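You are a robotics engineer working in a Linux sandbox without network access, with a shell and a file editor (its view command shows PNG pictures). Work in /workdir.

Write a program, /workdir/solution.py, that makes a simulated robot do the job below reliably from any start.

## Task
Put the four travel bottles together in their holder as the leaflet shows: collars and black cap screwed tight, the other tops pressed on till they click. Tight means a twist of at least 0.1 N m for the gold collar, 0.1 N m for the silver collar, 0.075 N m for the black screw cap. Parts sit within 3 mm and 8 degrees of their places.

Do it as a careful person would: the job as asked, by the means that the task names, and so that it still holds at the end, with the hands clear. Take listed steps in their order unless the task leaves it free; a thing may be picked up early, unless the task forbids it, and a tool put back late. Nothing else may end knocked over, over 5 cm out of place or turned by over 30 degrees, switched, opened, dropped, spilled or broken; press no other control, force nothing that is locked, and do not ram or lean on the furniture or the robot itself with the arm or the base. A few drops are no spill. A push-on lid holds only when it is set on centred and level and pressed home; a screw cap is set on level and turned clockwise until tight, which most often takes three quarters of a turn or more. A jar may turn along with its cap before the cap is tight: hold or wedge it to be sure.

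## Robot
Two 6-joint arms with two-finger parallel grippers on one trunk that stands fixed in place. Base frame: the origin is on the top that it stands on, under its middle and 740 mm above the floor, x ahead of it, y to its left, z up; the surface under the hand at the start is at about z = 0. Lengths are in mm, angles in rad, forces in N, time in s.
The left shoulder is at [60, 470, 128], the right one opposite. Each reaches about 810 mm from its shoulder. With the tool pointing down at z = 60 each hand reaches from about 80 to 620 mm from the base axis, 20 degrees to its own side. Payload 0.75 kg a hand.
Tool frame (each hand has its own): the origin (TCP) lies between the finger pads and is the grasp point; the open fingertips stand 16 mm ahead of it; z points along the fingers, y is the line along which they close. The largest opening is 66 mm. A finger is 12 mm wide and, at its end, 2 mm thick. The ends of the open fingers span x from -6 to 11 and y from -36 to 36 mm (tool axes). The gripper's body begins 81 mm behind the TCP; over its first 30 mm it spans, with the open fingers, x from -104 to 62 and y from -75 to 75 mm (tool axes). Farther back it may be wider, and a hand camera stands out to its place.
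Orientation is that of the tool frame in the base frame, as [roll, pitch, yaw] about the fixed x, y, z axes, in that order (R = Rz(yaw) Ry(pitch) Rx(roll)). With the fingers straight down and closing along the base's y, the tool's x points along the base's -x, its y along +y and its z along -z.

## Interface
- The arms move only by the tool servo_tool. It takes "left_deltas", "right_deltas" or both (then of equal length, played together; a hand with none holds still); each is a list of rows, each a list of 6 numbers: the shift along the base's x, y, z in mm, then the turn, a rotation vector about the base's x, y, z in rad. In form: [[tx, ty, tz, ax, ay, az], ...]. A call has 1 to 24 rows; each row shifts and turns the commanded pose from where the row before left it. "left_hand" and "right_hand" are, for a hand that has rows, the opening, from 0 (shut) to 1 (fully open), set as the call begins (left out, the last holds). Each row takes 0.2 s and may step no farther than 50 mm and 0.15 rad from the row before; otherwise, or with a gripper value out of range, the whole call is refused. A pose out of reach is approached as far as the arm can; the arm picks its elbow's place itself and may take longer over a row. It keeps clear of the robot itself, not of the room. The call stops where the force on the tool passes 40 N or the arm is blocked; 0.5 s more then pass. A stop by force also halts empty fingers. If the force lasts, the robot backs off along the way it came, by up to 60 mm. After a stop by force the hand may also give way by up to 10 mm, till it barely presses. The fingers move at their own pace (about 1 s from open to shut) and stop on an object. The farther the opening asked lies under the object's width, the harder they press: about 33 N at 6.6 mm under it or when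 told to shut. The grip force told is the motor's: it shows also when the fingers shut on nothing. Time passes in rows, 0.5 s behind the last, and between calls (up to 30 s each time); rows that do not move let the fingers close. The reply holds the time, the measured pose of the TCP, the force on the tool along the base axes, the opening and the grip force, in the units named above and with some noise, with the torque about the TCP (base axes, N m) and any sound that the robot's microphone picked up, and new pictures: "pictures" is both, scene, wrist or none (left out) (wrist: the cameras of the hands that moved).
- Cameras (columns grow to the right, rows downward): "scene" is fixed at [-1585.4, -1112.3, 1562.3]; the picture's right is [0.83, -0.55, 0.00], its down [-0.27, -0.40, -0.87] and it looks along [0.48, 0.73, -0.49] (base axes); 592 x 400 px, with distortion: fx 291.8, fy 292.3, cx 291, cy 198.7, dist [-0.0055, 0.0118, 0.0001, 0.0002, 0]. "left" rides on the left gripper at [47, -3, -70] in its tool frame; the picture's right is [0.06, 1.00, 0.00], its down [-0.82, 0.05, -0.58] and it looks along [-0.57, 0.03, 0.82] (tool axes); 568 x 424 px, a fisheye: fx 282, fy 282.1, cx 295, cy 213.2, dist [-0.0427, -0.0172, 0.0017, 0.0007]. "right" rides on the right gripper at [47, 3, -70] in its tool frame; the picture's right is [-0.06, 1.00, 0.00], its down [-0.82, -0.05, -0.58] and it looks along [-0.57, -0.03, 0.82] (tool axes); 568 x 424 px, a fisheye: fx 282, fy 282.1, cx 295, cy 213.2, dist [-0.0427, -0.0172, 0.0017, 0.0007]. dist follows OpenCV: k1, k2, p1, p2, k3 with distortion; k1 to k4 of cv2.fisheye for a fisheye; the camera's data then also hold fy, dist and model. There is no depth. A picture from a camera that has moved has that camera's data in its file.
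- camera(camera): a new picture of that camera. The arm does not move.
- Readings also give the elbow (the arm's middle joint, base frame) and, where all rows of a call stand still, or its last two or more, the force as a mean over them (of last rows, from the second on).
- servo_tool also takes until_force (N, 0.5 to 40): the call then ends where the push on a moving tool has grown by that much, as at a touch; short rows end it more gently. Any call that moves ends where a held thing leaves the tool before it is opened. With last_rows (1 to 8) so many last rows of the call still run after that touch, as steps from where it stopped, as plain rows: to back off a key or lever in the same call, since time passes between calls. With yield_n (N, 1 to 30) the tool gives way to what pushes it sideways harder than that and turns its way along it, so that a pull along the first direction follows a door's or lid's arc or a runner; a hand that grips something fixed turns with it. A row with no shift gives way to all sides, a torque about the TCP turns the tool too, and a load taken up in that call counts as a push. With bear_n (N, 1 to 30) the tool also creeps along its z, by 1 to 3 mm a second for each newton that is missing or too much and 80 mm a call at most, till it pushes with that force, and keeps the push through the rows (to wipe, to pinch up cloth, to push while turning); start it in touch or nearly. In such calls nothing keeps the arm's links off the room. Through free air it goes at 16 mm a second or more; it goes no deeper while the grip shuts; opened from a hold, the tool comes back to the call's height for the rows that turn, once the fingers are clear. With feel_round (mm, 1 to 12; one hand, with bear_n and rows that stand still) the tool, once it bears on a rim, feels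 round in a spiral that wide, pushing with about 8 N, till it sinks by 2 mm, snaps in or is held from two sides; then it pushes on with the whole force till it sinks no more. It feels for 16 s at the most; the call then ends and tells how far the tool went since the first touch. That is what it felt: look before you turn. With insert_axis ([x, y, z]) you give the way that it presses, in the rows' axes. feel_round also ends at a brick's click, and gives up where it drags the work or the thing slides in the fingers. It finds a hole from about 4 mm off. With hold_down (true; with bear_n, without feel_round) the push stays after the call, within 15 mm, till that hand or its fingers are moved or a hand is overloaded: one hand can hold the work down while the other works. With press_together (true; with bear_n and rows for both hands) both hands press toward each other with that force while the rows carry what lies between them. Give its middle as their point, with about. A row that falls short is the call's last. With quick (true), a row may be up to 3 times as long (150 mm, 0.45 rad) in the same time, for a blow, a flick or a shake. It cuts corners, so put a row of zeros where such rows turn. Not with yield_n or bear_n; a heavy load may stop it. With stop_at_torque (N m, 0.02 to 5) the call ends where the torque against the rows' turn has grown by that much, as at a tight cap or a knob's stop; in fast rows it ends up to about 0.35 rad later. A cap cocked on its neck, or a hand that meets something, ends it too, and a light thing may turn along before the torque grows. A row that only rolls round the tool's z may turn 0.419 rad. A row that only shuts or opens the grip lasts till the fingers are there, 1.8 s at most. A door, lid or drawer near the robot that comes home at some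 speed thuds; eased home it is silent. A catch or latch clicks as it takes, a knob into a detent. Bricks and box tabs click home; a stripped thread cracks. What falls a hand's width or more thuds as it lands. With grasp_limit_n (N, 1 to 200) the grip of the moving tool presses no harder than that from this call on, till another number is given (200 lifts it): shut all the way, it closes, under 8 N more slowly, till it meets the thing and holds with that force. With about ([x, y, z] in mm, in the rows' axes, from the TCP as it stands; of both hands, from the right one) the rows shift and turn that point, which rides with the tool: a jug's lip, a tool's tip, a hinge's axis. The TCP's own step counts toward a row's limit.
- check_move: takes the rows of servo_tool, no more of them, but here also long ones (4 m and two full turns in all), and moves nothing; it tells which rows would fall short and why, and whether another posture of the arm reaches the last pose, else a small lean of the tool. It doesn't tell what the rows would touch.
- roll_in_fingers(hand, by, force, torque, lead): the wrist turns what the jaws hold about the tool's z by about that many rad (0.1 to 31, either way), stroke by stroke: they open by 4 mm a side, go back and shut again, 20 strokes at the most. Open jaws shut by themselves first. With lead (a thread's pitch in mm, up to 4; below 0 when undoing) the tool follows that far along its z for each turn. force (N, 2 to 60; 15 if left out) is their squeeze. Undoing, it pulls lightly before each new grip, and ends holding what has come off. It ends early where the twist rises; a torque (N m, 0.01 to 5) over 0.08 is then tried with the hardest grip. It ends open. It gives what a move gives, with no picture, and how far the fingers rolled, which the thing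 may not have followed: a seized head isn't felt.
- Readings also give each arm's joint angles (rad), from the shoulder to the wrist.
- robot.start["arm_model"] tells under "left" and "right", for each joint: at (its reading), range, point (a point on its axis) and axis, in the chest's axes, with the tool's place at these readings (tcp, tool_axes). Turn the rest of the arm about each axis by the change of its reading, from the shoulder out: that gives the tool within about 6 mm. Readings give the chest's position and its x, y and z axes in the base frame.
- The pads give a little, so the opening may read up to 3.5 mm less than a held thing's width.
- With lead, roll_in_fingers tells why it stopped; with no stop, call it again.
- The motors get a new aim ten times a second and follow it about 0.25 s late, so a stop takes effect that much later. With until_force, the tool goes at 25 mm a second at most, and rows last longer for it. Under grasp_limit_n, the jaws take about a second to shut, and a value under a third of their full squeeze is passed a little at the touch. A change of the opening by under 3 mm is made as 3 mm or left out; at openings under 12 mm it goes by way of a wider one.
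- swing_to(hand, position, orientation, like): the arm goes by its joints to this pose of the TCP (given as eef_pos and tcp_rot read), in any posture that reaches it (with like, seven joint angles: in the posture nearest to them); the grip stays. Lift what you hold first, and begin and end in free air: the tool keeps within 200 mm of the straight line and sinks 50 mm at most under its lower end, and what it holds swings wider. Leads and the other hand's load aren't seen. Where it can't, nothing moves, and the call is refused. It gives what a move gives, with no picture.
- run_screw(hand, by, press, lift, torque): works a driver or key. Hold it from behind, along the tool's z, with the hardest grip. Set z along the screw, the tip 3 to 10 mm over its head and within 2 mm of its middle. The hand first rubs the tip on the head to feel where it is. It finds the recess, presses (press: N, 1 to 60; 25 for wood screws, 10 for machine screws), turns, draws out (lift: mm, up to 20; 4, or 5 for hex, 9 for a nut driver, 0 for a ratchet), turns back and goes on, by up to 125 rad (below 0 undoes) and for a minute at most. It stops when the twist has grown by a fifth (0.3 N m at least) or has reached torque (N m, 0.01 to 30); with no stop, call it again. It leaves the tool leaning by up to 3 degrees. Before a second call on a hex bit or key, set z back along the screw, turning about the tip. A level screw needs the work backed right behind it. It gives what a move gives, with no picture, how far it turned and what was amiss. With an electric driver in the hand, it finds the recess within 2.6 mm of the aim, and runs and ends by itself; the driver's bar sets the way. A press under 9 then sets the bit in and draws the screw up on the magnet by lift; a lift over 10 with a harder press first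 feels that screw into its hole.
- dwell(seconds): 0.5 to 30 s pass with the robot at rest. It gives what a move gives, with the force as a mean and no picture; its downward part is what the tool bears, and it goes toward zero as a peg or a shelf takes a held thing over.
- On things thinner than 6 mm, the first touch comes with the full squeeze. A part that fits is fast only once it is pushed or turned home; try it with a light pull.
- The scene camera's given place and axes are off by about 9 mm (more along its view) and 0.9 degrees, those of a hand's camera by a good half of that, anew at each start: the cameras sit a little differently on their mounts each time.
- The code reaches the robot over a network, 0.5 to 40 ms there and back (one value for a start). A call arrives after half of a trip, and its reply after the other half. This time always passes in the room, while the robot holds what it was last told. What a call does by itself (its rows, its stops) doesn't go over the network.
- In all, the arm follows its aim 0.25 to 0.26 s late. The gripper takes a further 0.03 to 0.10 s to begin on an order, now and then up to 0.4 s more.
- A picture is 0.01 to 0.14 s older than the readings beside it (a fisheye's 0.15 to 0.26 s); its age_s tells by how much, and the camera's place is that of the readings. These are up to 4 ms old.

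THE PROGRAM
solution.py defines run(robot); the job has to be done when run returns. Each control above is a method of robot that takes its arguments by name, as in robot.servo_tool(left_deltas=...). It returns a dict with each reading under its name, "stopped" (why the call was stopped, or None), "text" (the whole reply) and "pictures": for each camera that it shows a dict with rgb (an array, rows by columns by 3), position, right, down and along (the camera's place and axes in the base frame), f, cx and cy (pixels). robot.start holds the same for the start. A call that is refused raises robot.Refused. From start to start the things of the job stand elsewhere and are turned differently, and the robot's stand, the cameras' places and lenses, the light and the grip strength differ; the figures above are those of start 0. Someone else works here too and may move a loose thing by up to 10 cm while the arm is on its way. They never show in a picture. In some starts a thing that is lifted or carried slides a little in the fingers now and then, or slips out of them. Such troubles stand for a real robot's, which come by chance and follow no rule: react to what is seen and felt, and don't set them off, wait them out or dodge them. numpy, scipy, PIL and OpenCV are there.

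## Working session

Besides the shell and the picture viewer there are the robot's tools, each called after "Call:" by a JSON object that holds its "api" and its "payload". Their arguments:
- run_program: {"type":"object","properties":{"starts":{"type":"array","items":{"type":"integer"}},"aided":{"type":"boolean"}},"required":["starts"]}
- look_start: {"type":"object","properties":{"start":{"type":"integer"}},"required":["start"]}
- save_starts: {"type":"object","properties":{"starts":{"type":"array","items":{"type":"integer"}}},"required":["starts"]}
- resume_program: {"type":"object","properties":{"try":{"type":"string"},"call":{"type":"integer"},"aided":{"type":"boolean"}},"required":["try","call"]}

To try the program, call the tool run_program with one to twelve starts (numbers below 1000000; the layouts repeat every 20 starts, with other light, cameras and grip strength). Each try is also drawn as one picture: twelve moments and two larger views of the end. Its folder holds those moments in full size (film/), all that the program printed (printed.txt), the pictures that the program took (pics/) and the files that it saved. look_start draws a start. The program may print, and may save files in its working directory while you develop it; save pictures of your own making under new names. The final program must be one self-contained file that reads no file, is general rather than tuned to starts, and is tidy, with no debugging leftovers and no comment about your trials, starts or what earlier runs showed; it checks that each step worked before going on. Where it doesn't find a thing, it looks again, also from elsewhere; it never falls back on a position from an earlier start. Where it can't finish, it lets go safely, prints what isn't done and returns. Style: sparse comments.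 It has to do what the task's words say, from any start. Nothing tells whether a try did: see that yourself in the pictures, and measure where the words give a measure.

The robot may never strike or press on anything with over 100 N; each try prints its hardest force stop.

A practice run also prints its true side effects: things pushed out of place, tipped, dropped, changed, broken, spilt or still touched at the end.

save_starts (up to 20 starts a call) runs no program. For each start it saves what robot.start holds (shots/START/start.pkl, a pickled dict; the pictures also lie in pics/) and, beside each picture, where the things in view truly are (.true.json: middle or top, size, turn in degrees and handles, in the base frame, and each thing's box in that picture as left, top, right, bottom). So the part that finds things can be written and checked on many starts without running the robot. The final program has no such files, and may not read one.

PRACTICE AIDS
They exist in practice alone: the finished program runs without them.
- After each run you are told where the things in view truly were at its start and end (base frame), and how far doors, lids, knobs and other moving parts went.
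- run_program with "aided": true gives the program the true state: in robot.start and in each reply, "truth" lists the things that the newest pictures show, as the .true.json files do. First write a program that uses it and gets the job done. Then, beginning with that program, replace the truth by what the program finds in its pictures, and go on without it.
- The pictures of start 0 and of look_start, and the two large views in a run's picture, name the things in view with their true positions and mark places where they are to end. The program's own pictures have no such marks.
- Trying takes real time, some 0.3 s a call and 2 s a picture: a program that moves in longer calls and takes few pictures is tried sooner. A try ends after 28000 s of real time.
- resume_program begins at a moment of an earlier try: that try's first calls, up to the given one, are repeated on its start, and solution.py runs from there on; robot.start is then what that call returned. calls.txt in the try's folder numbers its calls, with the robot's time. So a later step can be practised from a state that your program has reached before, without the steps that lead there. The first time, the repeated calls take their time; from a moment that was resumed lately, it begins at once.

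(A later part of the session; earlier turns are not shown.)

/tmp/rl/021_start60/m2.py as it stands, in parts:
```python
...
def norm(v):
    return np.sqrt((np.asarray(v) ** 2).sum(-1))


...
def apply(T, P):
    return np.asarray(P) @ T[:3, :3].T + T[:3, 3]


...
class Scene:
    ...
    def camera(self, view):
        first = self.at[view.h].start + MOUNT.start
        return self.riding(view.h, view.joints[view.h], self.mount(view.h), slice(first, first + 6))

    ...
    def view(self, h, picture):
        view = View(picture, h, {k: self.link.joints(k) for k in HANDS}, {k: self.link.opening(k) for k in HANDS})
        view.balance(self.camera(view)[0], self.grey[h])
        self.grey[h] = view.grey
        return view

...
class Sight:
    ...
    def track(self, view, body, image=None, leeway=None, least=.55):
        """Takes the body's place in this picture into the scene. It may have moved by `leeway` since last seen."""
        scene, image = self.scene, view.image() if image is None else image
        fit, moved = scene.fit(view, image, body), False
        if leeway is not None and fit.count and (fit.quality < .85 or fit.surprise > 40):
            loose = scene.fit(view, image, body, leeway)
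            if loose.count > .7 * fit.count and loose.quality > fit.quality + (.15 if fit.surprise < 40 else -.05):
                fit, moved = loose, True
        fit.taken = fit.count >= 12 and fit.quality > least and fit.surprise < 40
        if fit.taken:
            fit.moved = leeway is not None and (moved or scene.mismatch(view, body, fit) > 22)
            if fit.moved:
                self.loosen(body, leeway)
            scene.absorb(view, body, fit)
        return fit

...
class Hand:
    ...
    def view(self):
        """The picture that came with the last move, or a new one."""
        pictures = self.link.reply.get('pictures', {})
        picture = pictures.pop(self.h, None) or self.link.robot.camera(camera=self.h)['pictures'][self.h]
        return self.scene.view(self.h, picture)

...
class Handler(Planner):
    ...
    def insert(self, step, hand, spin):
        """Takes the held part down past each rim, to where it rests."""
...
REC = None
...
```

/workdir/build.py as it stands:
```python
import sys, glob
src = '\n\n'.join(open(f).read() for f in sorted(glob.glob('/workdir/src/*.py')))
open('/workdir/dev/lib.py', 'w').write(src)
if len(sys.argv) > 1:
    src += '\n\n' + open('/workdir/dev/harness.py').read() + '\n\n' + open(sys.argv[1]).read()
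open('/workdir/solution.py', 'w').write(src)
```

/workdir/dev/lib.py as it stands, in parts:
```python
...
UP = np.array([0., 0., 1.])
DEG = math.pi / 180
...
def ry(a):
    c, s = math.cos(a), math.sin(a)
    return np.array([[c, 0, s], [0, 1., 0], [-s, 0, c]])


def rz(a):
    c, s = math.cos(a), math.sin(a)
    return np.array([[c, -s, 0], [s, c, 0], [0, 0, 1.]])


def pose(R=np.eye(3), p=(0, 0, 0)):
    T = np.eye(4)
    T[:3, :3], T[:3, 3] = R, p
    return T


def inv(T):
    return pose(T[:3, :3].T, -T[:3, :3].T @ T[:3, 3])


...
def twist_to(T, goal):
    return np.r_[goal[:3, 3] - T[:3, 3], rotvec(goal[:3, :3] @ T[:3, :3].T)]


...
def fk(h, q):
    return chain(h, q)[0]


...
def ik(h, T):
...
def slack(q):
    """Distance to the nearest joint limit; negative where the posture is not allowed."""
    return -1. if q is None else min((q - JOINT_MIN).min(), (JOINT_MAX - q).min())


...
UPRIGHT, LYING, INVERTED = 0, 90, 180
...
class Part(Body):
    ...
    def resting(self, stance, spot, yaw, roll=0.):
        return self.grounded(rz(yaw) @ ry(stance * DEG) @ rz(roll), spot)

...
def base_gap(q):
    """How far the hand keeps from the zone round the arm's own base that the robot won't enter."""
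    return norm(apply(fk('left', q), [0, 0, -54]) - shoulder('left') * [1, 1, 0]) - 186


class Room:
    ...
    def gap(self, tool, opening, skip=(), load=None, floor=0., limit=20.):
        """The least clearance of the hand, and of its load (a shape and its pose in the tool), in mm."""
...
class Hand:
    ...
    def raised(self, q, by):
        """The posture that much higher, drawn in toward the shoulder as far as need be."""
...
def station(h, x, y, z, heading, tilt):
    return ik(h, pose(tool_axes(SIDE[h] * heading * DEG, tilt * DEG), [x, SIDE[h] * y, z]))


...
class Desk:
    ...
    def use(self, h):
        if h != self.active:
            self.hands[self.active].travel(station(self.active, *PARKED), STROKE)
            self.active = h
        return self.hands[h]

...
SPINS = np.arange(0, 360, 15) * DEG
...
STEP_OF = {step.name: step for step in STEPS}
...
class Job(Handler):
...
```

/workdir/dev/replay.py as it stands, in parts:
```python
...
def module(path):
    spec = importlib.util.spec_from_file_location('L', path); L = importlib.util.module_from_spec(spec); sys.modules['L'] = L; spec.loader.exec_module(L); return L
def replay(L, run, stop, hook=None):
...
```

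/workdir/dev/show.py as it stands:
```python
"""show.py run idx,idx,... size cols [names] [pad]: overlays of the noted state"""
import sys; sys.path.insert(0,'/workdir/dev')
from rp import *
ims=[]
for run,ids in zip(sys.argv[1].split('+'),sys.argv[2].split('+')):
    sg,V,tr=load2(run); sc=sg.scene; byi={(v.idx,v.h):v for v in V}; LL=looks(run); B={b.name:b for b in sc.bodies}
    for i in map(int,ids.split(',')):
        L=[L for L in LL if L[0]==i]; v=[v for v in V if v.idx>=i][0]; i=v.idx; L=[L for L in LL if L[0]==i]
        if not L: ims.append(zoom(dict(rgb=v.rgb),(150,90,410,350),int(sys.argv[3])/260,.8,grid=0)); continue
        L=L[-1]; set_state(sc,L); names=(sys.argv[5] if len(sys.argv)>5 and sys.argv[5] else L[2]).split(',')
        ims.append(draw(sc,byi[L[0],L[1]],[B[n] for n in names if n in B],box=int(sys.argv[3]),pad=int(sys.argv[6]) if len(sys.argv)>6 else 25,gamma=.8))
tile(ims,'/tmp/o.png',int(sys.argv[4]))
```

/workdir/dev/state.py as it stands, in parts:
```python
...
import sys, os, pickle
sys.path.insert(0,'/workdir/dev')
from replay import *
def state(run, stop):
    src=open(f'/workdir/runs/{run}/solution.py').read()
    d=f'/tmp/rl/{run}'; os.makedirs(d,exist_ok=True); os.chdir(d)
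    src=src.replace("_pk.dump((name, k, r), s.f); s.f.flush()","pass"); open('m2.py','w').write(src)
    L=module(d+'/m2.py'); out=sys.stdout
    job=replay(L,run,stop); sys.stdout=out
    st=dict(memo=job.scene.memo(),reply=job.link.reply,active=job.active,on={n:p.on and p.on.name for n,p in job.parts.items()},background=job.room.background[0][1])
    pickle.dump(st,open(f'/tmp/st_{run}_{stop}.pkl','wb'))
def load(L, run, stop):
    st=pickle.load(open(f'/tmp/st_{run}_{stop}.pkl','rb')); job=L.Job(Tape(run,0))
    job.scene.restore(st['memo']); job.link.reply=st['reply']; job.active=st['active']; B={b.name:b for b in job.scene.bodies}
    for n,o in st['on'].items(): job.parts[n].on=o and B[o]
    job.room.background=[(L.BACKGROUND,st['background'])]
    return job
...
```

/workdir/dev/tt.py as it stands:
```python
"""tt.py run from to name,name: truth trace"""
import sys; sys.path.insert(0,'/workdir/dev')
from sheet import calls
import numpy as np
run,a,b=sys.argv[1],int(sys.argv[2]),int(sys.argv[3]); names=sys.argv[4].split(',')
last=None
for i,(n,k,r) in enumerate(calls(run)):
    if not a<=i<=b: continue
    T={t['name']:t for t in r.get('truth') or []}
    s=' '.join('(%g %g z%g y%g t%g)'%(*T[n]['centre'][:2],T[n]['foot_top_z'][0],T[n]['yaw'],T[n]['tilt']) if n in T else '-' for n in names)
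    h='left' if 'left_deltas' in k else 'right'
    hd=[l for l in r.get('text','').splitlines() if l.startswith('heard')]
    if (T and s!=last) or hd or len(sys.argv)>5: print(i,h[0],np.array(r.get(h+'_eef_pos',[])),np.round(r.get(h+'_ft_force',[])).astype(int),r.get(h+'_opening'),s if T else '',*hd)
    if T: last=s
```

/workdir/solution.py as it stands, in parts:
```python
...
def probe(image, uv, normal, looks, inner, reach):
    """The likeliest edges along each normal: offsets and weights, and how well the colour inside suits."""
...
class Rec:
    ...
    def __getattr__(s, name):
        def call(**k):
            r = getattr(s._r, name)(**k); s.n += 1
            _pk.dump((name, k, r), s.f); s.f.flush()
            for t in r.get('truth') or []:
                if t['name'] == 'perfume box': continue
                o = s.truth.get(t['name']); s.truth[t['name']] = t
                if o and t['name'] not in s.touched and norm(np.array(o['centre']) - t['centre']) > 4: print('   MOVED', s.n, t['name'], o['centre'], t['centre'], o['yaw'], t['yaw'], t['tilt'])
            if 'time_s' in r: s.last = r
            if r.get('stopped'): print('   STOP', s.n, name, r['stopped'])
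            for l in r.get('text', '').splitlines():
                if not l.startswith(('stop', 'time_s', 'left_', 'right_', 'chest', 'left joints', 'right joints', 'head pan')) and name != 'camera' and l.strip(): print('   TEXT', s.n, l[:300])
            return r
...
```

```bash
cd /workdir; sed -n '/spray head take/,$p' runs/028_start87/out.txt | sed -E 's/ M\[[^]]*\]//; s/ [0-9]+s\]/]/; s/ +/ /g' | cut -c1-200 | head -30; python dev/tt.py 028_start87 468 497 'spray head,spray pump' all | cut -c1-200;  python dev/tt.py 028_start85 40 48 'dropper bottle' all | cut -c1-200
```

```text
[468] spray head take right -15 [396 -303 z0 tilt0] (392 -303 z0 yaw-63 tilt0)
[476] unseen ['spray pump'] ['(290 59 z20 yaw-92 tilt0)']
[476] in hand off [-1.4 0. -0.2] 12deg [290 58 z126 tilt12] (287 58 z126 yaw131 tilt1)
[477] unseen ['spray pump'] ['(290 59 z20 yaw-92 tilt0)']
[477] in hand off [-1.5 -0. 0. ] 11deg [293 58 z106 tilt0] (290 58 z105 yaw131 tilt12)
[482] press False F[ 0 -2 10] op 12.9 24N
[485] unseen ['spray pump', 'spray head'] ['(290 60 z20 yaw-92 tilt0)', '(292 61 z102 yaw136 tilt20)']
[486] unseen ['spray pump'] ['(290 60 z20 yaw-92 tilt0)']
[486] left [ 0.6 -0.2 8.3] (292 61 z102 yaw136 tilt20) (290 60 z8 yaw90 tilt0)
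[486] spray head click [294 59 z107 tilt1] (292 61 z102 yaw136 tilt20)
[488] unseen ['spray pump', 'spray head'] ['(290 60 z20 yaw-92 tilt0)', '(292 61 z102 yaw136 tilt20)']
[489] unseen ['spray pump', 'spray head'] ['(290 60 z20 yaw-92 tilt0)', '(292 61 z102 yaw136 tilt20)']
 STOP 494 servo_tool stopped in row 3 (left hand): the held thing left the tool; the commanded pose is now the measured one
[494] press False F[ 3 -6 5] op 6.6 2N
[496] unseen ['spray pump', 'spray head'] ['(290 60 z20 yaw-92 tilt0)', '(295 63 z96 yaw133 tilt54)']
[497] unseen ['spray pump', 'spray head'] ['(290 60 z20 yaw-92 tilt0)', '(295 63 z96 yaw133 tilt54)']
[497] TROUBLE Lost('not where it was') F[ 6 -12 2] op 66.1 0N
[532] NOT found spray head 0.49 False (295 63 z96 yaw133 tilt54)
[532] spray head click [293 59 z105 tilt0] (295 63 z96 yaw133 tilt54)
[534] unseen ['spray pump', 'spray head'] ['(290 60 z20 yaw-92 tilt0)', '(295 63 z96 yaw133 tilt54)']
[535] unseen ['spray pump', 'spray head'] ['(290 60 z20 yaw-92 tilt0)', '(295 63 z96 yaw133 tilt54)']
[542] press False F[ 1 -2 31] op 4.9 0N
[544] unseen ['spray pump', 'spray head'] ['(290 60 z20 yaw-92 tilt0)', '(295 62 z96 yaw134 tilt54)']
[545] unseen ['spray pump', 'spray head'] ['(290 60 z20 yaw-92 tilt0)', '(295 62 z96 yaw134 tilt54)']
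[545] TROUBLE Lost('not where it was') F[ 7 -11 2] op 65.8 0N
[578] NOT found spray head 0.42 False (295 62 z96 yaw134 tilt54)
[578] spray head click [293 59 z105 tilt0] (295 62 z96 yaw134 tilt54)
[580] unseen ['spray pump', 'spray head'] ['(290 60 z20 yaw-92 tilt0)', '(295 62 z96 yaw134 tilt54)']
[581] unseen ['spray pump', 'spray head'] ['(290 60 z20 yaw-92 tilt0)', '(295 62 z96 yaw134 tilt54)']
[587] press False F[ 4 -7 33] op 5.2 0N
468 r [295.4 -69.  131.5] [ 0  2 -5] 65.8 - (290 59 z20 y-92 t0)
469 r [ 396.1 -308.9   48.6] [1 0 4] 31.8 (392 -303 z0 y-63 t0) (290 59 z20 y-92 t0)
470 r [ 394.4 -306.8   34.4] [1 0 4] 31.8 (392 -303 z0 y-63 t0) (290 59 z20 y-92 t0)
471 r [ 394.6 -306.7   20.3] [1 0 4] 31.8 (392 -303 z0 y-63 t0) (290 59 z20 y-92 t0)
472 r [ 394.9 -307.4   19.6] [-8 -4  1] 31.8 (392 -303 z0 y-63 t0) (290 59 z20 y-92 t0)
473 r [ 394.9 -307.4   19.5] [-6 -3  0] 12.9 (392 -304 z0 y-63 t0) (290 59 z20 y-92 t0)
474 r [ 395.3 -308.7   48.2] [ 1  0 -6] 12.9 (392 -305 z29 y-63 t0) (290 59 z20 y-92 t0)
475 r [382.6 -76.9 162.1] [ -9 -13  -4] 12.9 (379 -72 z142 y60 t10) (290 59 z20 y-92 t0)
476 r [291.1  52.7 143.9] [ 5 15  3] 12.9 (287 58 z126 y131 t1) (290 59 z20 y-92 t0)
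477 r [292.9  52.2 124.9] [ 6 17  1] 12.9 (290 58 z105 y131 t12) (290 59 z20 y-92 t0)
478 r [292.9  52.4 125. ] [ 0  3 -2] 12.9 (290 58 z105 y131 t12) (290 59 z20 y-92 t0)
479 r [292.9  52.9 126.8] [-2 -8 -4] 12.9 (290 59 z107 y131 t12) (290 59 z20 y-92 t0)
480 r [294.1  54.2 124.7] [ 3 11  9] 12.9 (291 60 z105 y131 t12) (290 60 z20 y-92 t1)
481 r [295.5  55.6 125.2] [2 9 8] 12.9 (293 61 z105 y131 t13) (291 61 z20 y-92 t2)
482 r [293.   54.1 124.5] [ 0 -2 10] 12.9 (290 60 z105 y131 t12) (290 60 z20 y-92 t0)
483 r [293.1  53.6 124.4] [-2 -9 -3] 12.9 (290 59 z105 y131 t12) (290 60 z20 y-92 t0)
484 r [292.9  54.5 124.4] [2 8 2] 61.6 (292 61 z102 y136 t20) (290 60 z20 y-92 t0)
485 r [292.8  54.4 157.8] [ 1  6 -3] 61.6 (292 61 z102 y136 t20) (290 60 z20 y-92 t0)
486 r [290.4  36.1 149.7] [-4 -8 -5] 65.5 (292 61 z102 y136 t20) (290 60 z20 y-92 t0)
487 r [ 248.7 -480.   260.8] [5 1 4] 65.5 (292 61 z102 y136 t20) (290 60 z20 y-92 t0)
488 l [296.1  58.2 163.5] [-7 13 -5] 7.0 (292 61 z102 y136 t20) (290 60 z20 y-92 t0)
489 l [294.3  57.8 145.7] [ 2 -4  4] 7.0 (292 61 z102 y136 t20) (290 60 z20 y-92 t0)
490 l [294.5  58.1 136.9] [ 0 -1  3] 7.0 (292 61 z102 y136 t20) (290 60 z20 y-92 t0)
491 l [293.6  59.  137. ] [ 4 -8  0] 7.0 (292 61 z102 y136 t20) (290 60 z20 y-92 t0)
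492 l [294.6  58.8 133. ] [ 2 -4  2] 7.0 (292 61 z102 y136 t20) (290 60 z20 y-92 t0)
493 l [296.1  60.5 127.7] [1 1 9] 8.0 (292 62 z98 y132 t46) (289 60 z20 y-92 t1)
494 l [299.7  61.  127.5] [ 3 -6  5] 6.6 (295 63 z96 y132 t55) (290 60 z20 y-92 t0)
495 l [299.7  61.  127.5] [ 1 -1  2] 6.6 (295 63 z96 y132 t55) (290 60 z20 y-92 t0)
496 l [299.   61.6 159.7] [-1  0 -5] 5.6 (295 63 z96 y133 t54) (290 60 z20 y-92 t0)
497 l [280.9  77.1 157.7] [  6 -12   2] 66.1 (295 63 z96 y133 t54) (290 60 z20 y-92 t0)
40 l [292.   60.8  86.5] [ 3 -8  0] 66.0 (187 201 z0 y22 t0)
41 l [292.   60.6 121.2] [-1  0 -5] 66.0 (187 201 z0 y22 t0)
42 l [191.1 203.6 103.8] [ 5 -7  0] 34.1 (187 201 z0 y22 t0)
43 l [191.  203.5  86.7] [1 0 4] 34.1 (187 201 z0 y22 t0)
44 l [190.7 202.5  72.8] [-1 -1  3] 34.1 (187 201 z0 y22 t0)
45 l [190.1 202.2  72.4] [ 0 -1  3] 14.6 (187 201 z0 y22 t0)
46 l [189.9 202.1 102.6] [-1  0  1] 0.0 (168 157 z-1 y-23 t90)
47 l [189.7 203.  103. ] [ 0  2 -2] 8.1 (168 157 z-1 y-23 t90)
48 l [156.9 216.7 152. ] [ 2 -1 -4] 65.7 (168 157 z-1 y-23 t90)
```

```bash
cd /workdir; rm -f /tmp/o.png; python dev/show.py 028_start87+028_start74 476,477,485+488,498,499 400 3 '' 25; grep -v unseen runs/028_start87/out.txt | tail -42 | sed -E 's/ M\[[^]]*\]//; s/ [0-9]+s\]/]/; s/ +/ /g' | cut -c1-150 | head -30; ls runs/025_start1 runs/026_start1; cat runs/026_start1/solution.py | head -60
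```

```text
[628] spray head click [294 59 z105 tilt0] (295 63 z96 yaw134 tilt54)
[637] press False F[ 3 -3 32] op 7.0 1N
[640] TROUBLE Lost('not where it was') F[ 7 -11 1] op 66.1 0N
[674] NOT found spray head 0.49 False (294 62 z96 yaw135 tilt54)
[674] spray head click [294 59 z105 tilt0] (294 62 z96 yaw135 tilt54)
[683] press False F[ 5 -8 36] op 6.6 0N
[686] TROUBLE Lost('not where it was') F[ 7 -11 3] op 65.8 0N
[720] NOT found spray head 0.00 False (294 63 z97 yaw135 tilt54)
[720] spray head click [294 59 z105 tilt0] (294 63 z97 yaw135 tilt54)
[729] press False F[ 5 -7 34] op 6.3 1N
[732] TROUBLE Lost('not where it was') F[ 7 -11 1] op 66.1 0N
[760] NOT found spray head 0.00 False (294 63 z97 yaw136 tilt54)
[760] spray head click [294 58 z105 tilt0] (294 63 z97 yaw136 tilt54)
[768] press False F[ 4 -6 34] op 5.2 0N
 TEXT 771 heard: thud
[771] TROUBLE Lost('not where it was') F[ 6 -11 1] op 65.5 0N
[803] NOT found spray head 0.54 False (466 93 z9 yaw-55 tilt58)
[803] spray head click [294 58 z105 tilt0] (466 93 z9 yaw-55 tilt58)
[809] press False F[ 1 -2 4] op 5.9 0N
[812] TROUBLE Lost('not where it was') F[ 8 -11 1] op 66.1 0N
[813] FAILED spray head
Traceback (most recent call last):
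 File "solution.py", line 2200, in co
 try: return _co(d, st)
 ~~~^^^^^^^
 File "solution.py", line 2160, in g
 r = f(s, *a, **k)
 File "solution.py", line 2064, in carry_out
 self.tug(step) if part.pressed or step.pointed else self.click(step)
 ~~~~~~~~~~^^^^^^
runs/025_start1:
calls.txt
film
film.png
pics
printed.txt
solution.py

runs/026_start1:
calls.txt
film
film.png
pics
printed.txt
probe.pkl
solution.py
import itertools
import math

import cv2
import numpy as np
from scipy.spatial import ConvexHull
from scipy.spatial.transform import Rotation

# ---------------------------------------------------------------- geometry and arm kinematics

HANDS = ('left', 'right')
SIDE = {'left': -1., 'right': 1.}
OTHER = {'left': 'right', 'right': 'left'}
UP = np.array([0., 0., 1.])
DEG = math.pi / 180
UPPER_ARM, FOREARM, WRIST = (60., 300.), 300., 199.7
JOINT_MIN = np.array([-1.2, -1.1, .36, -2.3, .15, -2.95])
JOINT_MAX = np.array([2.6, 1.17, 2.95, 2.3, 2.13, 2.95])
STROKE = 66.


def rot(w):
    return cv2.Rodrigues(np.asarray(w, float))[0]


def rotvec(R):
    return Rotation.from_matrix(R).as_rotvec()


def norm(v):
    return np.sqrt((np.asarray(v) ** 2).sum(-1))


def unit(v):
    return np.asarray(v, float) / np.maximum(norm(v), 1e-12)[..., None]


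def cross(a, b):
    a, b = np.asarray(a), np.asarray(b)
    return a[..., [1, 2, 0]] * b[..., [2, 0, 1]] - a[..., [2, 0, 1]] * b[..., [1, 2, 0]]


def ramp(x, zero, one):
    return np.clip((x - zero) / (one - zero), 0, 1)


def ry(a):
    c, s = math.cos(a), math.sin(a)
    return np.array([[c, 0, s], [0, 1., 0], [-s, 0, c]])


def rz(a):
    c, s = math.cos(a), math.sin(a)
    return np.array([[c, -s, 0], [s, c, 0], [0, 0, 1.]])


def pose(R=np.eye(3), p=(0, 0, 0)):
    T = np.eye(4)
    T[:3, :3], T[:3, 3] = R, p
    return T
```

View /tmp/o.png

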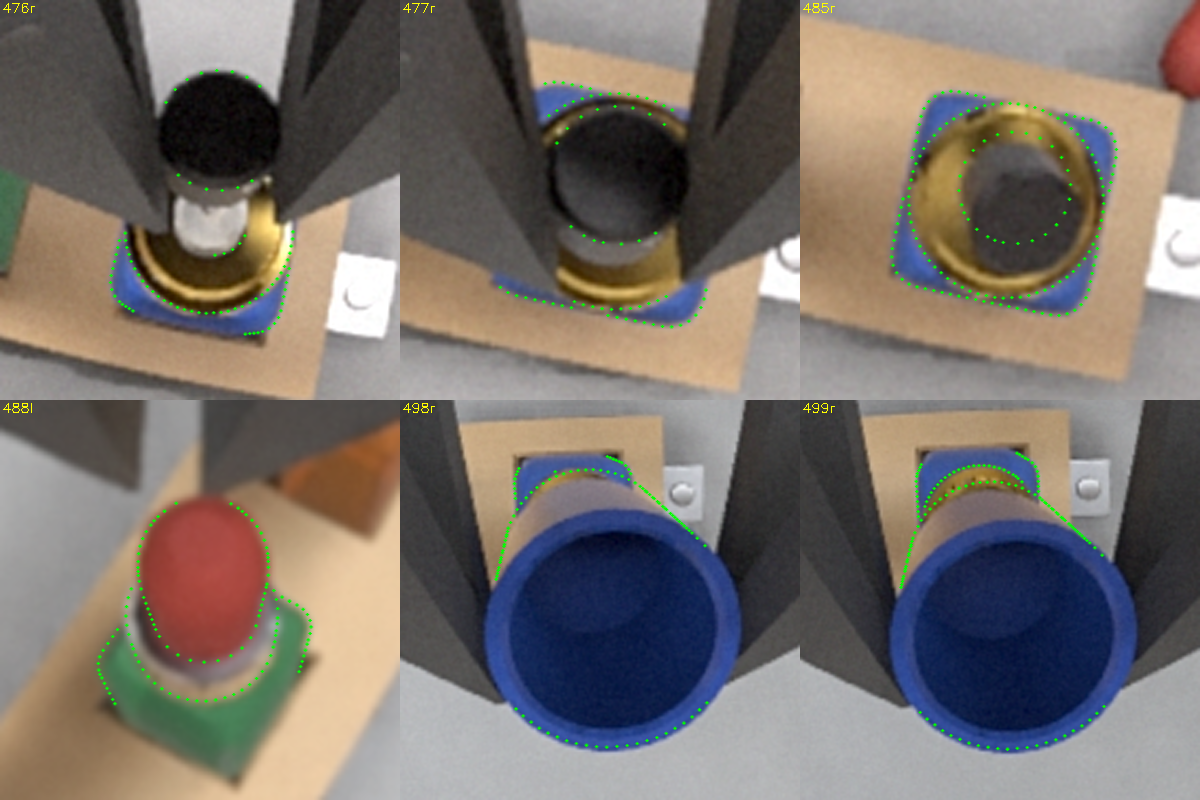

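```bash
cd /workdir; cat > /tmp/t1.py <<'E'
import sys; sys.path.insert(0,'/workdir/dev')
from replay import *
import os
run=sys.argv[1]
src=open(f'/workdir/runs/{run}/solution.py').read()
d=f'/tmp/rl/{run}'; os.makedirs(d,exist_ok=True); os.chdir(d)
src=src.replace("_pk.dump((name, k, r), s.f); s.f.flush()","pass")
src=src.replace("""                fit, moved = loose, True
""","""                if getattr(body,'height',0) and (body.hand or body.on):
                    tl=lambda f: math.degrees(math.acos(min(1,(scene.camera(view)[0]@f.T)[2,2]))); t=REC.truth.get(body.name)
                    print(view.idx,body.name,'held' if body.hand else 'on','%d*%.2f -> %d*%.2f gain %.2f'%(fit.count,fit.quality,loose.count,loose.quality,loose.count*loose.quality/(fit.count*fit.quality+1e-6)),'sur %.0f'%fit.surprise,'shift %.1f'%norm(apply(fit.T,body.shape.centre)-apply(loose.T,body.shape.centre)),'tilt %.0f->%.0f true %s'%(tl(fit),tl(loose),t and t['tilt']),file=OUT,flush=True)
                fit, moved = loose, True
""")
open('m2.py','w').write(src)
L=module(d+'/m2.py'); L.OUT=open(f'/tmp/t1_{run}.txt','w'); out=sys.stdout
job=replay(L,run,int(sys.argv[2]))
E
(for s in 71 72 74 77 80 81; do python /tmp/t1.py 028_start$s 560; done) & (for s in 82 85 86 88 89; do python /tmp/t1.py 028_start$s 640; done;  python /tmp/t1.py 028_start87 490); wait; grep -H held /tmp/t1_028* | sed 's/.*start//; s/.txt//' | head -120
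```

```text
71:73 dabber bottle held 93*0.92 -> 94*0.96 gain 1.06 sur 53 shift 0.1 tilt 1->2 true 1
71:193 gold collar held 72*0.71 -> 74*0.89 gain 1.29 sur 5 shift 0.2 tilt 1->7 true 10
74:498 blue cap held 61*0.80 -> 45*0.98 gain 0.90 sur 70 shift 1.3 tilt 7->9 true 180
74:526 blue cap held 44*0.44 -> 43*0.97 gain 2.18 sur 11 shift 3.2 tilt 0->0 true 178
74:537 blue cap held 40*0.15 -> 41*0.81 gain 5.69 sur 3 shift 1.0 tilt 1->7 true 172
74:556 blue cap held 41*0.38 -> 39*0.60 gain 1.53 sur 2 shift 3.3 tilt 3->11 true 179
74:560 blue cap held 38*0.56 -> 37*0.96 gain 1.68 sur 7 shift 5.4 tilt 2->8 true 168
81:150 roller ball held 25*0.48 -> 25*0.95 gain 1.99 sur 11 shift 6.4 tilt 2->1 true 1
87:476 spray head held 17*0.80 -> 14*0.97 gain 1.01 sur 1 shift 1.2 tilt 1->12 true 1
```

```bash
cd /workdir; tail -40 runs/026_start1/solution.py; python -c "
import pickle
P=pickle.load(open('runs/026_start1/probe.pkl','rb')); print(len(P)); print(P[0])
import collections,re
print(collections.Counter(re.sub(r'[-0-9.]+','#',p[-1])[:200] for p in P).most_common(8))"
```

```text
                return hand.travel(station(hand.h, *PARKED), STROKE)
            except Trouble as trouble:
                self.recover(trouble)


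def run(robot):
    job, open_steps = Job(robot), list(STEPS)
    try:
        job.take_stock()
        while open_steps:
            job.carry_out(open_steps[0])
            open_steps.pop(0)
    except Exception as trouble:
        print(f'Stopped ({trouble}). Not in place: ' + ', '.join(step.name for step in open_steps))
    job.withdraw()


def run(robot):
    import pickle
    job = Job(robot); rng = np.random.default_rng(1); out = []
    h = 'right'; hand = job.use(h); hand.travel(station(h, 330, -300, 300, 0, 0), STROKE)
    q0 = hand.arm.q
    while len(out) < 1500:
        p = [rng.uniform(0, 280), rng.uniform(-560, 200), rng.uniform(15, 130)]
        R = rz(rng.uniform(0, 6.28)) @ ry(math.pi - rng.uniform(0, 65) * DEG) @ rz(rng.uniform(0, 6.28))
        if abs(R[2, 1]) > .45: continue
        q = ik(h, pose(R, p))
        if slack(q) < .04: continue
        g = hand.gap_at(q, 40)
        d = distance_to(np.vstack([apply(fk(h, q), WRIST_POINTS), [p]]), STANDING, 200).min()
        if g < -15 or (d > 70 and q[2] < 2.5 and rng.random() > .1): continue
        try: path = hand.route(q, 40)
        except Trouble: continue
        path = [q0] + [path[int(k)] for k in np.linspace(0, len(path) - 1, 21)[1:]]
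        rows = [twist_to(fk(h, a), fk(h, b)).tolist() for a, b in zip(path, path[1:])]
        try: text = robot.check_move(right_deltas=rows)['text']
        except robot.Refused as e: text = 'REFUSED ' + str(e)
        out.append((np.array(path), text))
        if len(out) < 4: print(text[:400])
    pickle.dump(out, open('probe.pkl', 'wb'))
1500
(array([[ 5.67000000e-01, -1.06000000e-01,  1.45400000e+00,
        -2.00000000e-03,  1.80100000e+00,  5.65000000e-01],
       [ 5.93020296e-01, -1.08917184e-01,  1.48836218e+00,
        -3.75421968e-02,  1.77397365e+00,  5.27001122e-01],
       [ 6.45060889e-01, -1.14751551e-01,  1.55708655e+00,
        -1.08626590e-01,  1.71992095e+00,  4.51003365e-01],
       [ 6.97101481e-01, -1.20585918e-01,  1.62581092e+00,
        -1.79710984e-01,  1.66586825e+00,  3.75005609e-01],
       [ 7.49142073e-01, -1.26420285e-01,  1.69453528e+00,
        -2.50795378e-01,  1.61181555e+00,  2.99007852e-01],
       [ 7.75162370e-01, -1.29337468e-01,  1.72889747e+00,
        -2.86337575e-01,  1.58478921e+00,  2.61008974e-01],
       [ 8.27202962e-01, -1.35171835e-01,  1.79762183e+00,
        -3.57421968e-01,  1.53073651e+00,  1.85011218e-01],
       [ 8.79243554e-01, -1.41006202e-01,  1.86634620e+00,
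        -4.28506362e-01,  1.47668381e+00,  1.09013461e-01],
       [ 9.31284147e-01, -1.46840569e-01,  1.93507057e+00,
        -4.99590756e-01,  1.42263111e+00,  3.30157049e-02],
       [ 9.57304443e-01, -1.49757753e-01,  1.96943275e+00,
        -5.35132952e-01,  1.39560476e+00, -4.98317337e-03],
       [ 1.00934504e+00, -1.55592120e-01,  2.03815712e+00,
        -6.06217346e-01,  1.34155206e+00, -8.09809298e-02],
       [ 1.06138563e+00, -1.61426487e-01,  2.10688149e+00,
        -6.77301740e-01,  1.28749936e+00, -1.56978686e-01],
       [ 1.11342622e+00, -1.67260854e-01,  2.17560585e+00,
        -7.48386133e-01,  1.23344666e+00, -2.32976443e-01],
       [ 1.13944652e+00, -1.70178037e-01,  2.20996804e+00,
        -7.83928330e-01,  1.20642031e+00, -2.70975321e-01],
       [ 1.19148711e+00, -1.76012404e-01,  2.27869240e+00,
        -8.55012724e-01,  1.15236762e+00, -3.46973077e-01],
       [ 1.24352770e+00, -1.81846771e-01,  2.34741677e+00,
        -9.26097118e-01,  1.09831492e+00, -4.22970834e-01],
       [ 1.29556829e+00, -1.87681138e-01,  2.41614114e+00,
        -9.97181511e-01,  1.04426222e+00, -4.98968590e-01],
       [ 1.32158859e+00, -1.90598322e-01,  2.45050332e+00,
        -1.03272371e+00,  1.01723587e+00, -5.36967469e-01],
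       [ 1.37362918e+00, -1.96432689e-01,  2.51922769e+00,
        -1.10380810e+00,  9.63183171e-01, -6.12965225e-01],
       [ 1.42566977e+00, -2.02267056e-01,  2.58795205e+00,
        -1.17489250e+00,  9.09130472e-01, -6.88962981e-01],
       [ 1.45169007e+00, -2.05184239e-01,  2.62231424e+00,
        -1.21043469e+00,  8.82104123e-01, -7.26961860e-01]]), 'every row is in reach')
[('every row is in reach', 1317), ("right hand would fall short: row # (row #: the arm would meet the robot's body; short by # mm and # rad; no clear posture reaches the last pose from here; it does with the tool turned by [#, #, #] rad", 62), ("right hand would fall short: row #, # (row #: the arm would meet the robot's body; short by # mm and # rad; no clear posture reaches the last pose from here)", 47), ("right hand would fall short: row #, #, # (row #: the arm would meet the robot's body; short by # mm and # rad; no clear posture reaches the last pose from here)", 35), ("right hand would fall short: row #, # (row #: the arm would meet the robot's body; short by # mm and # rad; no clear posture reaches the last pose from here; it does with the tool turned by [#, #, #] ", 17), ("right hand would fall short: row # (row #: the arm would meet the robot's body; short by # mm and # rad; no clear posture reaches the last pose from here)", 10), ("right hand would fall short: row #, #, #, # (row #: the arm would meet the robot's body; short by # mm and # rad; no clear posture reaches the last pose from here)", 7), ("right hand would fall short: row #, #, #, #, # (row #: the arm would meet the robot's body; short by # mm and # rad; no clear posture reaches the last pose from here)", 3)]
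```

```bash
cd /workdir; cat > dev/m_p2.py <<'E'
def run(robot):
    import pickle
    job = Job(robot); out = []; st = STEP_OF['black screw cap']; p = job.parts[st.name]
    h = 'right'; hand = job.use(h); job.active = h
    hand.arm.run([hand.raised(hand.arm.q, 120)]); hand.arm.run([station(h, 260, -250, 250, 0, 0)])
    q0 = hand.arm.q
    def ok(q):
        hi = hand.raised(q, 120); path = [q0 + (hi - q0) * k / 12 for k in range(13)] + [hi + (q - hi) * k / 8 for k in range(1, 9)]
        rows = [twist_to(fk(h, a), fk(h, b)).tolist() for a, b in zip(path, path[1:])]
        try: text = robot.check_move(right_deltas=rows)['text']
        except robot.Refused as e: text = 'REFUSED ' + str(e)
        out.append((np.array(path), text)); return text
    T = p.resting(LYING, np.array([125, -336.]), float(YAW) * DEG)
    for flip in (0, 1):
        for key, g in st.grips.items():
            for spin in SPINS:
                tool = T @ pose(rz(spin)) @ inv(g.T)
                if tool[2, 2] > -.4 or abs(tool[2, 1]) > .45: continue
                q = ik(h, tool)
                if slack(q) < .02 or job.room.gap(tool, 30, floor=6) < -1: continue
                print(flip, key, round(spin / DEG), 'bg %.0f' % base_gap(q), 'gap %.0f' % job.room.gap(tool, 30, floor=60), q.round(2), ok(q)[:110].replace('right hand would fall short: ', ''))
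        T = T @ pose(ry(math.pi), 30 * UP)
    rng = np.random.default_rng(3)
    while len(out) < 1300:
        a, r = rng.uniform(-1.3, 2.1), rng.uniform(125, 215)
        R = rz(rng.uniform(0, 6.28)) @ ry(math.pi - rng.uniform(0, 50) * DEG) @ rz(rng.uniform(0, 6.28))
        q = ik(h, pose(R, [60 + r * math.cos(a), -470 + r * math.sin(a), rng.uniform(15, 50)]))
        if abs(R[2, 1]) < .45 and slack(q) > .04 and -45 < base_gap(q) < 40: ok(q)
    pickle.dump(out, open('probe.pkl', 'wb'))
E
grep -E "end" runs/028_start81/out.txt | tail -3; python - <<'E'
import math
E
```

```text
[384 728s]   end: [-0.98 -0.2 ]
[387 735s]   end? [-0.98 -0.21]
[389 742s]   end: [-0.98 -0.2 ]
```

```bash
cd /workdir; sed -i 's/float(YAW)/-167/' dev/m_p2.py; python build.py dev/m_p2.py
```

```text
(no output)
```

Call:
{"api": "run_program", "payload": {"starts": [1], "aided": true}}

```text
start 1: the program crashed; ended at 4 s after 1 calls; force stops 0; side effects: none; picture: runs/029_start1/film.png
truly, at the start (base frame, mm): spray bottle middle [237.0, 236.0, 37.0], turned 9.0 degrees; dropper bottle middle [324.0, 422.0, 34.0], turned 172.0 degrees; roller bottle middle [450.0, 288.0, 37.0], turned -4.0 degrees; dabber bottle middle [144.0, -2.0, 27.0], turned 150.0 degrees; spray pump middle [350.0, -153.0, 51.0], turned -90.0 degrees; pipette middle [350.0, -198.0, 49.0], turned -90.0 degrees; gold collar middle [129.0, 94.0, 7.0], turned -98.0 degrees; blue cap middle [359.0, 56.0, 17.0], turned -77.0 degrees; silver collar middle [436.0, -53.0, 7.0], turned -11.0 degrees; red bulb middle [295.0, 356.0, 9.0], turned 115.0 degrees; roller ball middle [259.0, -166.0, 7.0], turned 84.0 degrees; black screw cap middle [125.0, -336.0, 11.0], turned -167.0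 degrees; glass stopper middle [350.0, -288.0, 64.0], turned -90.0 degrees; bottle leaflet middle [603.0, -15.0, 133.0], turned -89.0 degrees; perfume box middle [670.0, -340.0, 63.0], turned -89.0 degrees
truly, at the end (base frame, mm): spray bottle middle [237.0, 236.0, 37.0], turned 9.0 degrees; dropper bottle middle [324.0, 422.0, 34.0], turned 172.0 degrees; roller bottle middle [450.0, 288.0, 37.0], turned -4.0 degrees; dabber bottle middle [144.0, -2.0, 27.0], turned 150.0 degrees; spray pump middle [350.0, -153.0, 51.0], turned -90.0 degrees; pipette middle [350.0, -198.0, 49.0], turned -90.0 degrees; gold collar middle [129.0, 94.0, 7.0], turned -98.0 degrees; blue cap middle [359.0, 56.0, 17.0], turned -77.0 degrees; silver collar middle [436.0, -53.0, 7.0], turned -11.0 degrees; red bulb middle [295.0, 356.0, 9.0], turned 115.0 degrees; roller ball middle [259.0, -166.0, 7.0], turned 84.0 degrees; black screw cap middle [125.0, -336.0, 11.0], turned -167.0 degrees; glass stopper middle [350.0, -288.0, 64.0], turned -90.0 degrees; bottle leaflet middle [603.0, -15.0, 133.0], turned -89.0 degrees; perfume box middle [670.0, -340.0, 63.0], turned -89.0 degrees
Traceback (most recent call last):
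  File "solution.py", line 2159, in run
    h = 'right'; hand = job.use(h); job.active = h
                        ~~~~~~~^^^
  File "solution.py", line 1424, in use
    self.hands[self.active].travel(station(self.active, *PARKED), STROKE)
    ~~~~~~~~~~~~~~~~~~~~~~~~~~~~~~^^^^^^^^^^^^^^^^^^^^^^^^^^^^^^^^^^^^^^^
  File "solution.py", line 1323, in travel
    if not self.arm.run(path, .75 if self.held else .95, opening=opening, pictures='wrist' if look else 'none'):
           ~~~~~~~~~~~~^^^^^^^^^^^^^^^^^^^^^^^^^^^^^^^^^^^^^^^^^^^^^^^^^^^^^^^^^^^^^^^^^^^^^^^^^^^^^^^^^^^^^^^^
  File "solution.py", line 1177, in run
    return self.follow(np.array([np.interp(at, way, column) for column in postures.T]).T, **options)
           ~~~~~~~~~~~^^^^^^^^^^^^^^^^^^^^^^^^^^^^^^^^^^^^^^^^^^^^^^^^^^^^^^^^^^^^^^^^^^^^^^^^^^^^^^
  File "solution.py", line 2130, in _f
    print(REC.n, s.h[0], len(path), int(free), 'mv', ((path[-1]-q0)*1e3).round().astype(int), 'err', ((s.q-path[-1])*1e3).round().astype(int), 'mm', twist_to(fk(s.h,path[-1]),fk(s.h,s.q))[:3].round(1), 'lead', (s.lead*1e3).round().astype(int), 'play', (s.play*1e3).round(1), file=REC.ctl)
          ^^^^^
AttributeError: 'NoneType' object has no attribute 'n'
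```

```bash
cd /workdir; echo 'Arm.follow = _follow' >> dev/m_p2.py; python build.py dev/m_p2.py
```

```text
(no output)
```

Call:
{"api": "run_program", "payload": {"starts": [1], "aided": true}}

```text
start 1: the program ran to its end; ended at 39 s after 1303 calls; force stops 0; side effects: none; picture: runs/030_start1/film.png
truly, at the start (base frame, mm): spray bottle middle [237.0, 236.0, 37.0], turned 9.0 degrees; dropper bottle middle [324.0, 422.0, 34.0], turned 172.0 degrees; roller bottle middle [450.0, 288.0, 37.0], turned -4.0 degrees; dabber bottle middle [144.0, -2.0, 27.0], turned 150.0 degrees; spray pump middle [350.0, -153.0, 51.0], turned -90.0 degrees; pipette middle [350.0, -198.0, 49.0], turned -90.0 degrees; gold collar middle [129.0, 94.0, 7.0], turned -98.0 degrees; blue cap middle [359.0, 56.0, 17.0], turned -77.0 degrees; silver collar middle [436.0, -53.0, 7.0], turned -11.0 degrees; red bulb middle [295.0, 356.0, 9.0], turned 115.0 degrees; roller ball middle [259.0, -166.0, 7.0], turned 84.0 degrees; black screw cap middle [125.0, -336.0, 11.0], turned -167.0 degrees; glass stopper middle [350.0, -288.0, 64.0], turned -90.0 degrees; bottle leaflet middle [603.0, -15.0, 133.0], turned -89.0 degrees; perfume box middle [670.0, -340.0, 63.0], turned -89.0 degrees
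truly, at the end (base frame, mm): spray bottle middle [237.0, 236.0, 37.0], turned 9.0 degrees; dropper bottle middle [324.0, 422.0, 34.0], turned 172.0 degrees; roller bottle middle [450.0, 288.0, 37.0], turned -4.0 degrees; dabber bottle middle [144.0, -2.0, 27.0], turned 150.0 degrees; spray pump middle [350.0, -153.0, 51.0], turned -90.0 degrees; pipette middle [350.0, -198.0, 49.0], turned -90.0 degrees; gold collar middle [129.0, 94.0, 7.0], turned -98.0 degrees; spray head middle [65.0, -132.0, 7.0], turned -83.0 degrees; blue cap middle [359.0, 56.0, 17.0], turned -77.0 degrees; silver collar middle [436.0, -53.0, 7.0], turned -11.0 degrees; red bulb middle [295.0, 356.0, 9.0], turned 115.0 degrees; roller ball middle [259.0, -166.0, 7.0], turned 84.0 degrees; black screw cap middle [125.0, -336.0, 11.0], turned -167.0 degrees; glass stopper middle [350.0, -288.0, 64.0], turned -90.0 degrees; bottle leaflet middle [603.0, -15.0, 133.0], turned -89.0 degrees
1 -75 0 bg -8 gap 20 [ 0.88 -0.24  2.64  0.19  0.97 -2.61] row 19, 20 (row 19: the arm would meet the robot's body; short by 17.0 mm and 0.0
1 -75 345 bg 2 gap 20 [ 1.07 -0.1   2.53  0.03  1.09 -2.28] every row is in reach
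1 -60 0 bg -1 gap 20 [ 0.75 -0.04  2.52  0.28  1.14 -2.8 ] row 20 (row 20: the arm would meet the robot's body; short by 4.0 mm and 0.0 rad;
1 -60 345 bg 8 gap 20 [ 0.91  0.05  2.43  0.15  1.22 -2.48] every row is in reach
1 -52 0 bg 3 gap 20 [ 0.7   0.08  2.46  0.3   1.23 -2.86] every row is in reach
1 -52 345 bg 11 gap 16 [ 0.84  0.15  2.38  0.2   1.3  -2.56] every row is in reach
1 -45 0 bg 6 gap 11 [ 0.67  0.17  2.41  0.32  1.31 -2.9 ] every row is in reach
1 -45 345 bg 12 gap 5 [ 0.79  0.23  2.34  0.23  1.37 -2.61] every row is in reach
1 52 165 bg 11 gap 5 [0.84 0.15 2.38 0.2  1.3  0.58] every row is in reach
1 52 180 bg 3 gap 13 [0.7  0.08 2.46 0.3  1.23 0.28] every row is in reach
1 52 195 bg -5 gap 5 [ 0.54  0.06  2.52  0.42  1.2  -0.06] row 20 (row 20: the arm would meet the robot's body; short by 15.0 mm and 0.0 rad
1 60 165 bg 8 gap 20 [0.91 0.05 2.43 0.15 1.22 0.66] every row is in reach
1 60 180 bg -1 gap 20 [ 0.75 -0.04  2.52  0.28  1.14  0.34] row 20 (row 20: the arm would meet the robot's body; short by 15.0 mm and 0.0 rad
1 60 195 bg -10 gap 20 [ 0.56 -0.07  2.59  0.43  1.1  -0.03] row 18, 19, 20 (row 18: the arm would meet the robot's body; short by 11.0 mm and
1 75 165 bg 2 gap 20 [ 1.07 -0.1   2.53  0.03  1.09  0.86] row 20 (row 20: the arm would meet the robot's body; short by 9.0 mm and 0.0 rad;
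1 75 180 bg -8 gap 16 [ 0.88 -0.24  2.64  0.19  0.97  0.53] row 18, 19, 20 (row 18: the arm would meet the robot's body; short by 9.0 mm and 
1 75 195 bg -19 gap 9 [ 0.63 -0.31  2.73  0.43  0.92  0.07] row 17, 18, 19, 20 (row 17: the arm would meet the robot's body; short by 11.0 mm
1 90 165 bg -7 gap 15 [ 1.28 -0.22  2.62 -0.15  0.98  1.16] row 19, 20 (row 19: the arm would meet the robot's body; short by 12.0 mm and 0.0
1 ('ends', 1) 60 bg 1 gap 20 [ 1.4  -0.02  2.49 -0.21  1.16 -0.26] every row is in reach
1 ('ends', 1) 75 bg -8 gap 20 [ 1.3  -0.23  2.62 -0.15  0.98 -0.4 ] every row is in reach
1 ('ends', 1) 90 bg -19 gap 4 [ 1.12 -0.43  2.75  0.    0.82 -0.68] row 19, 20 (row 19: the arm would meet the robot's body; short by 8.0 mm and 0.0 
1 ('ends', -1) 240 bg 1 gap 20 [ 1.4  -0.02  2.49 -0.21  1.16  2.88] every row is in reach
1 ('ends', -1) 255 bg -8 gap 5 [ 1.3  -0.23  2.62 -0.15  0.98  2.74] every row is in reach
```

```bash
cd /workdir; cut -c1-190 runs/030_start1/printed.txt | head -90
```

```text
0 -125 165 bg -12 gap 12 [ 0.55 -0.    2.57  0.43  1.16 -0.05] row 17, 18, 19, 20 (row 17: the arm would meet the robot's body; short by 8.0 mm 
0 -125 180 bg -3 gap 20 [0.73 0.02 2.5  0.3  1.19 0.31] row 19, 20 (row 19: the arm would meet the robot's body; short by 8.0 mm and 0.0 
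0 -125 195 bg 6 gap 12 [0.88 0.1  2.42 0.19 1.26 0.62] every row is in reach
0 -110 165 bg -20 gap 12 [ 0.61 -0.25  2.7   0.44  0.98  0.03] row 17, 18, 19, 20 (row 17: the arm would meet the robot's body; short by 14.0 mm
0 -110 180 bg -10 gap 18 [ 0.85 -0.19  2.61  0.24  1.02  0.47] row 18, 19, 20 (row 18: the arm would meet the robot's body; short by 15.0 mm and
0 -110 195 bg 0 gap 20 [ 1.03 -0.07  2.51  0.08  1.13  0.79] row 20 (row 20: the arm would meet the robot's body; short by 14.0 mm and 0.0 rad
0 -90 195 bg -10 gap 11 [ 1.31 -0.23  2.63 -0.15  0.98  1.18] row 18, 19, 20 (row 18: the arm would meet the robot's body; short by 6.0 mm and 
0 75 15 bg -19 gap 4 [ 1.59 -0.28  2.7  -0.38  0.95 -1.56] row 18, 19, 20 (row 18: the arm would meet the robot's body; short by 6.0 mm and 
0 90 0 bg -21 gap 2 [ 1.14 -0.44  2.76  0.    0.82 -2.23] row 17, 18, 19, 20 (row 17: the arm would meet the robot's body; short by 4.0 mm 
0 90 15 bg -10 gap 20 [ 1.31 -0.23  2.63 -0.15  0.98 -1.96] row 19, 20 (row 19: the arm would meet the robot's body; short by 13.0 mm and 0.0
0 110 0 bg -10 gap 20 [ 0.85 -0.19  2.61  0.24  1.02 -2.68] row 18, 19, 20 (row 18: the arm would meet the robot's body; short by 6.0 mm and 
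0 110 15 bg 0 gap 20 [ 1.03 -0.07  2.51  0.08  1.13 -2.35] row 20 (row 20: the arm would meet the robot's body; short by 8.0 mm and 0.0 rad;
0 125 0 bg -3 gap 20 [ 0.73  0.02  2.5   0.3   1.19 -2.83] row 20 (row 20: the arm would meet the robot's body; short by 12.0 mm and 0.0 rad
0 125 15 bg 6 gap 20 [ 0.88  0.1   2.42  0.19  1.26 -2.52] every row is in reach
0 140 0 bg 3 gap 2 [ 0.66  0.23  2.39  0.33  1.36 -2.93] every row is in reach
0 ('ends', 1) 285 bg -8 gap 5 [ 1.3  -0.23  2.62 -0.15  0.98  2.74] every row is in reach
0 ('ends', 1) 300 bg 1 gap 20 [ 1.4  -0.02  2.49 -0.21  1.16  2.88] every row is in reach
0 ('ends', -1) 90 bg -19 gap 4 [ 1.12 -0.43  2.75  0.    0.82 -0.68] row 19, 20 (row 19: the arm would meet the robot's body; short by 8.0 mm and 0.0 
0 ('ends', -1) 105 bg -8 gap 20 [ 1.3  -0.23  2.62 -0.15  0.98 -0.4 ] every row is in reach
0 ('ends', -1) 120 bg 1 gap 20 [ 1.4  -0.02  2.49 -0.21  1.16 -0.26] every row is in reach
1 -110 345 bg -20 gap 2 [ 1.65 -0.27  2.72 -0.48  0.95 -1.43] row 18, 19, 20 (row 18: the arm would meet the robot's body; short by 5.0 mm and 
1 -90 0 bg -18 gap 7 [ 1.1  -0.42  2.75  0.    0.82 -2.26] row 18, 19, 20 (row 18: the arm would meet the robot's body; short by 12.0 mm and
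1 -90 345 bg -7 gap 20 [ 1.28 -0.22  2.62 -0.15  0.98 -1.99] row 19, 20 (row 19: the arm would meet the robot's body; short by 6.0 mm and 0.0 
1 -75 0 bg -8 gap 20 [ 0.88 -0.24  2.64  0.19  0.97 -2.61] row 19, 20 (row 19: the arm would meet the robot's body; short by 17.0 mm and 0.0
1 -75 345 bg 2 gap 20 [ 1.07 -0.1   2.53  0.03  1.09 -2.28] every row is in reach
1 -60 0 bg -1 gap 20 [ 0.75 -0.04  2.52  0.28  1.14 -2.8 ] row 20 (row 20: the arm would meet the robot's body; short by 4.0 mm and 0.0 rad;
1 -60 345 bg 8 gap 20 [ 0.91  0.05  2.43  0.15  1.22 -2.48] every row is in reach
1 -52 0 bg 3 gap 20 [ 0.7   0.08  2.46  0.3   1.23 -2.86] every row is in reach
1 -52 345 bg 11 gap 16 [ 0.84  0.15  2.38  0.2   1.3  -2.56] every row is in reach
1 -45 0 bg 6 gap 11 [ 0.67  0.17  2.41  0.32  1.31 -2.9 ] every row is in reach
1 -45 345 bg 12 gap 5 [ 0.79  0.23  2.34  0.23  1.37 -2.61] every row is in reach
1 52 165 bg 11 gap 5 [0.84 0.15 2.38 0.2  1.3  0.58] every row is in reach
1 52 180 bg 3 gap 13 [0.7  0.08 2.46 0.3  1.23 0.28] every row is in reach
1 52 195 bg -5 gap 5 [ 0.54  0.06  2.52  0.42  1.2  -0.06] row 20 (row 20: the arm would meet the robot's body; short by 15.0 mm and 0.0 rad
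1 60 165 bg 8 gap 20 [0.91 0.05 2.43 0.15 1.22 0.66] every row is in reach
1 60 180 bg -1 gap 20 [ 0.75 -0.04  2.52  0.28  1.14  0.34] row 20 (row 20: the arm would meet the robot's body; short by 15.0 mm and 0.0 rad
1 60 195 bg -10 gap 20 [ 0.56 -0.07  2.59  0.43  1.1  -0.03] row 18, 19, 20 (row 18: the arm would meet the robot's body; short by 11.0 mm and
1 75 165 bg 2 gap 20 [ 1.07 -0.1   2.53  0.03  1.09  0.86] row 20 (row 20: the arm would meet the robot's body; short by 9.0 mm and 0.0 rad;
1 75 180 bg -8 gap 16 [ 0.88 -0.24  2.64  0.19  0.97  0.53] row 18, 19, 20 (row 18: the arm would meet the robot's body; short by 9.0 mm and 
1 75 195 bg -19 gap 9 [ 0.63 -0.31  2.73  0.43  0.92  0.07] row 17, 18, 19, 20 (row 17: the arm would meet the robot's body; short by 11.0 mm
1 90 165 bg -7 gap 15 [ 1.28 -0.22  2.62 -0.15  0.98  1.16] row 19, 20 (row 19: the arm would meet the robot's body; short by 12.0 mm and 0.0
1 ('ends', 1) 60 bg 1 gap 20 [ 1.4  -0.02  2.49 -0.21  1.16 -0.26] every row is in reach
1 ('ends', 1) 75 bg -8 gap 20 [ 1.3  -0.23  2.62 -0.15  0.98 -0.4 ] every row is in reach
1 ('ends', 1) 90 bg -19 gap 4 [ 1.12 -0.43  2.75  0.    0.82 -0.68] row 19, 20 (row 19: the arm would meet the robot's body; short by 8.0 mm and 0.0 
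1 ('ends', -1) 240 bg 1 gap 20 [ 1.4  -0.02  2.49 -0.21  1.16  2.88] every row is in reach
1 ('ends', -1) 255 bg -8 gap 5 [ 1.3  -0.23  2.62 -0.15  0.98  2.74] every row is in reach
```

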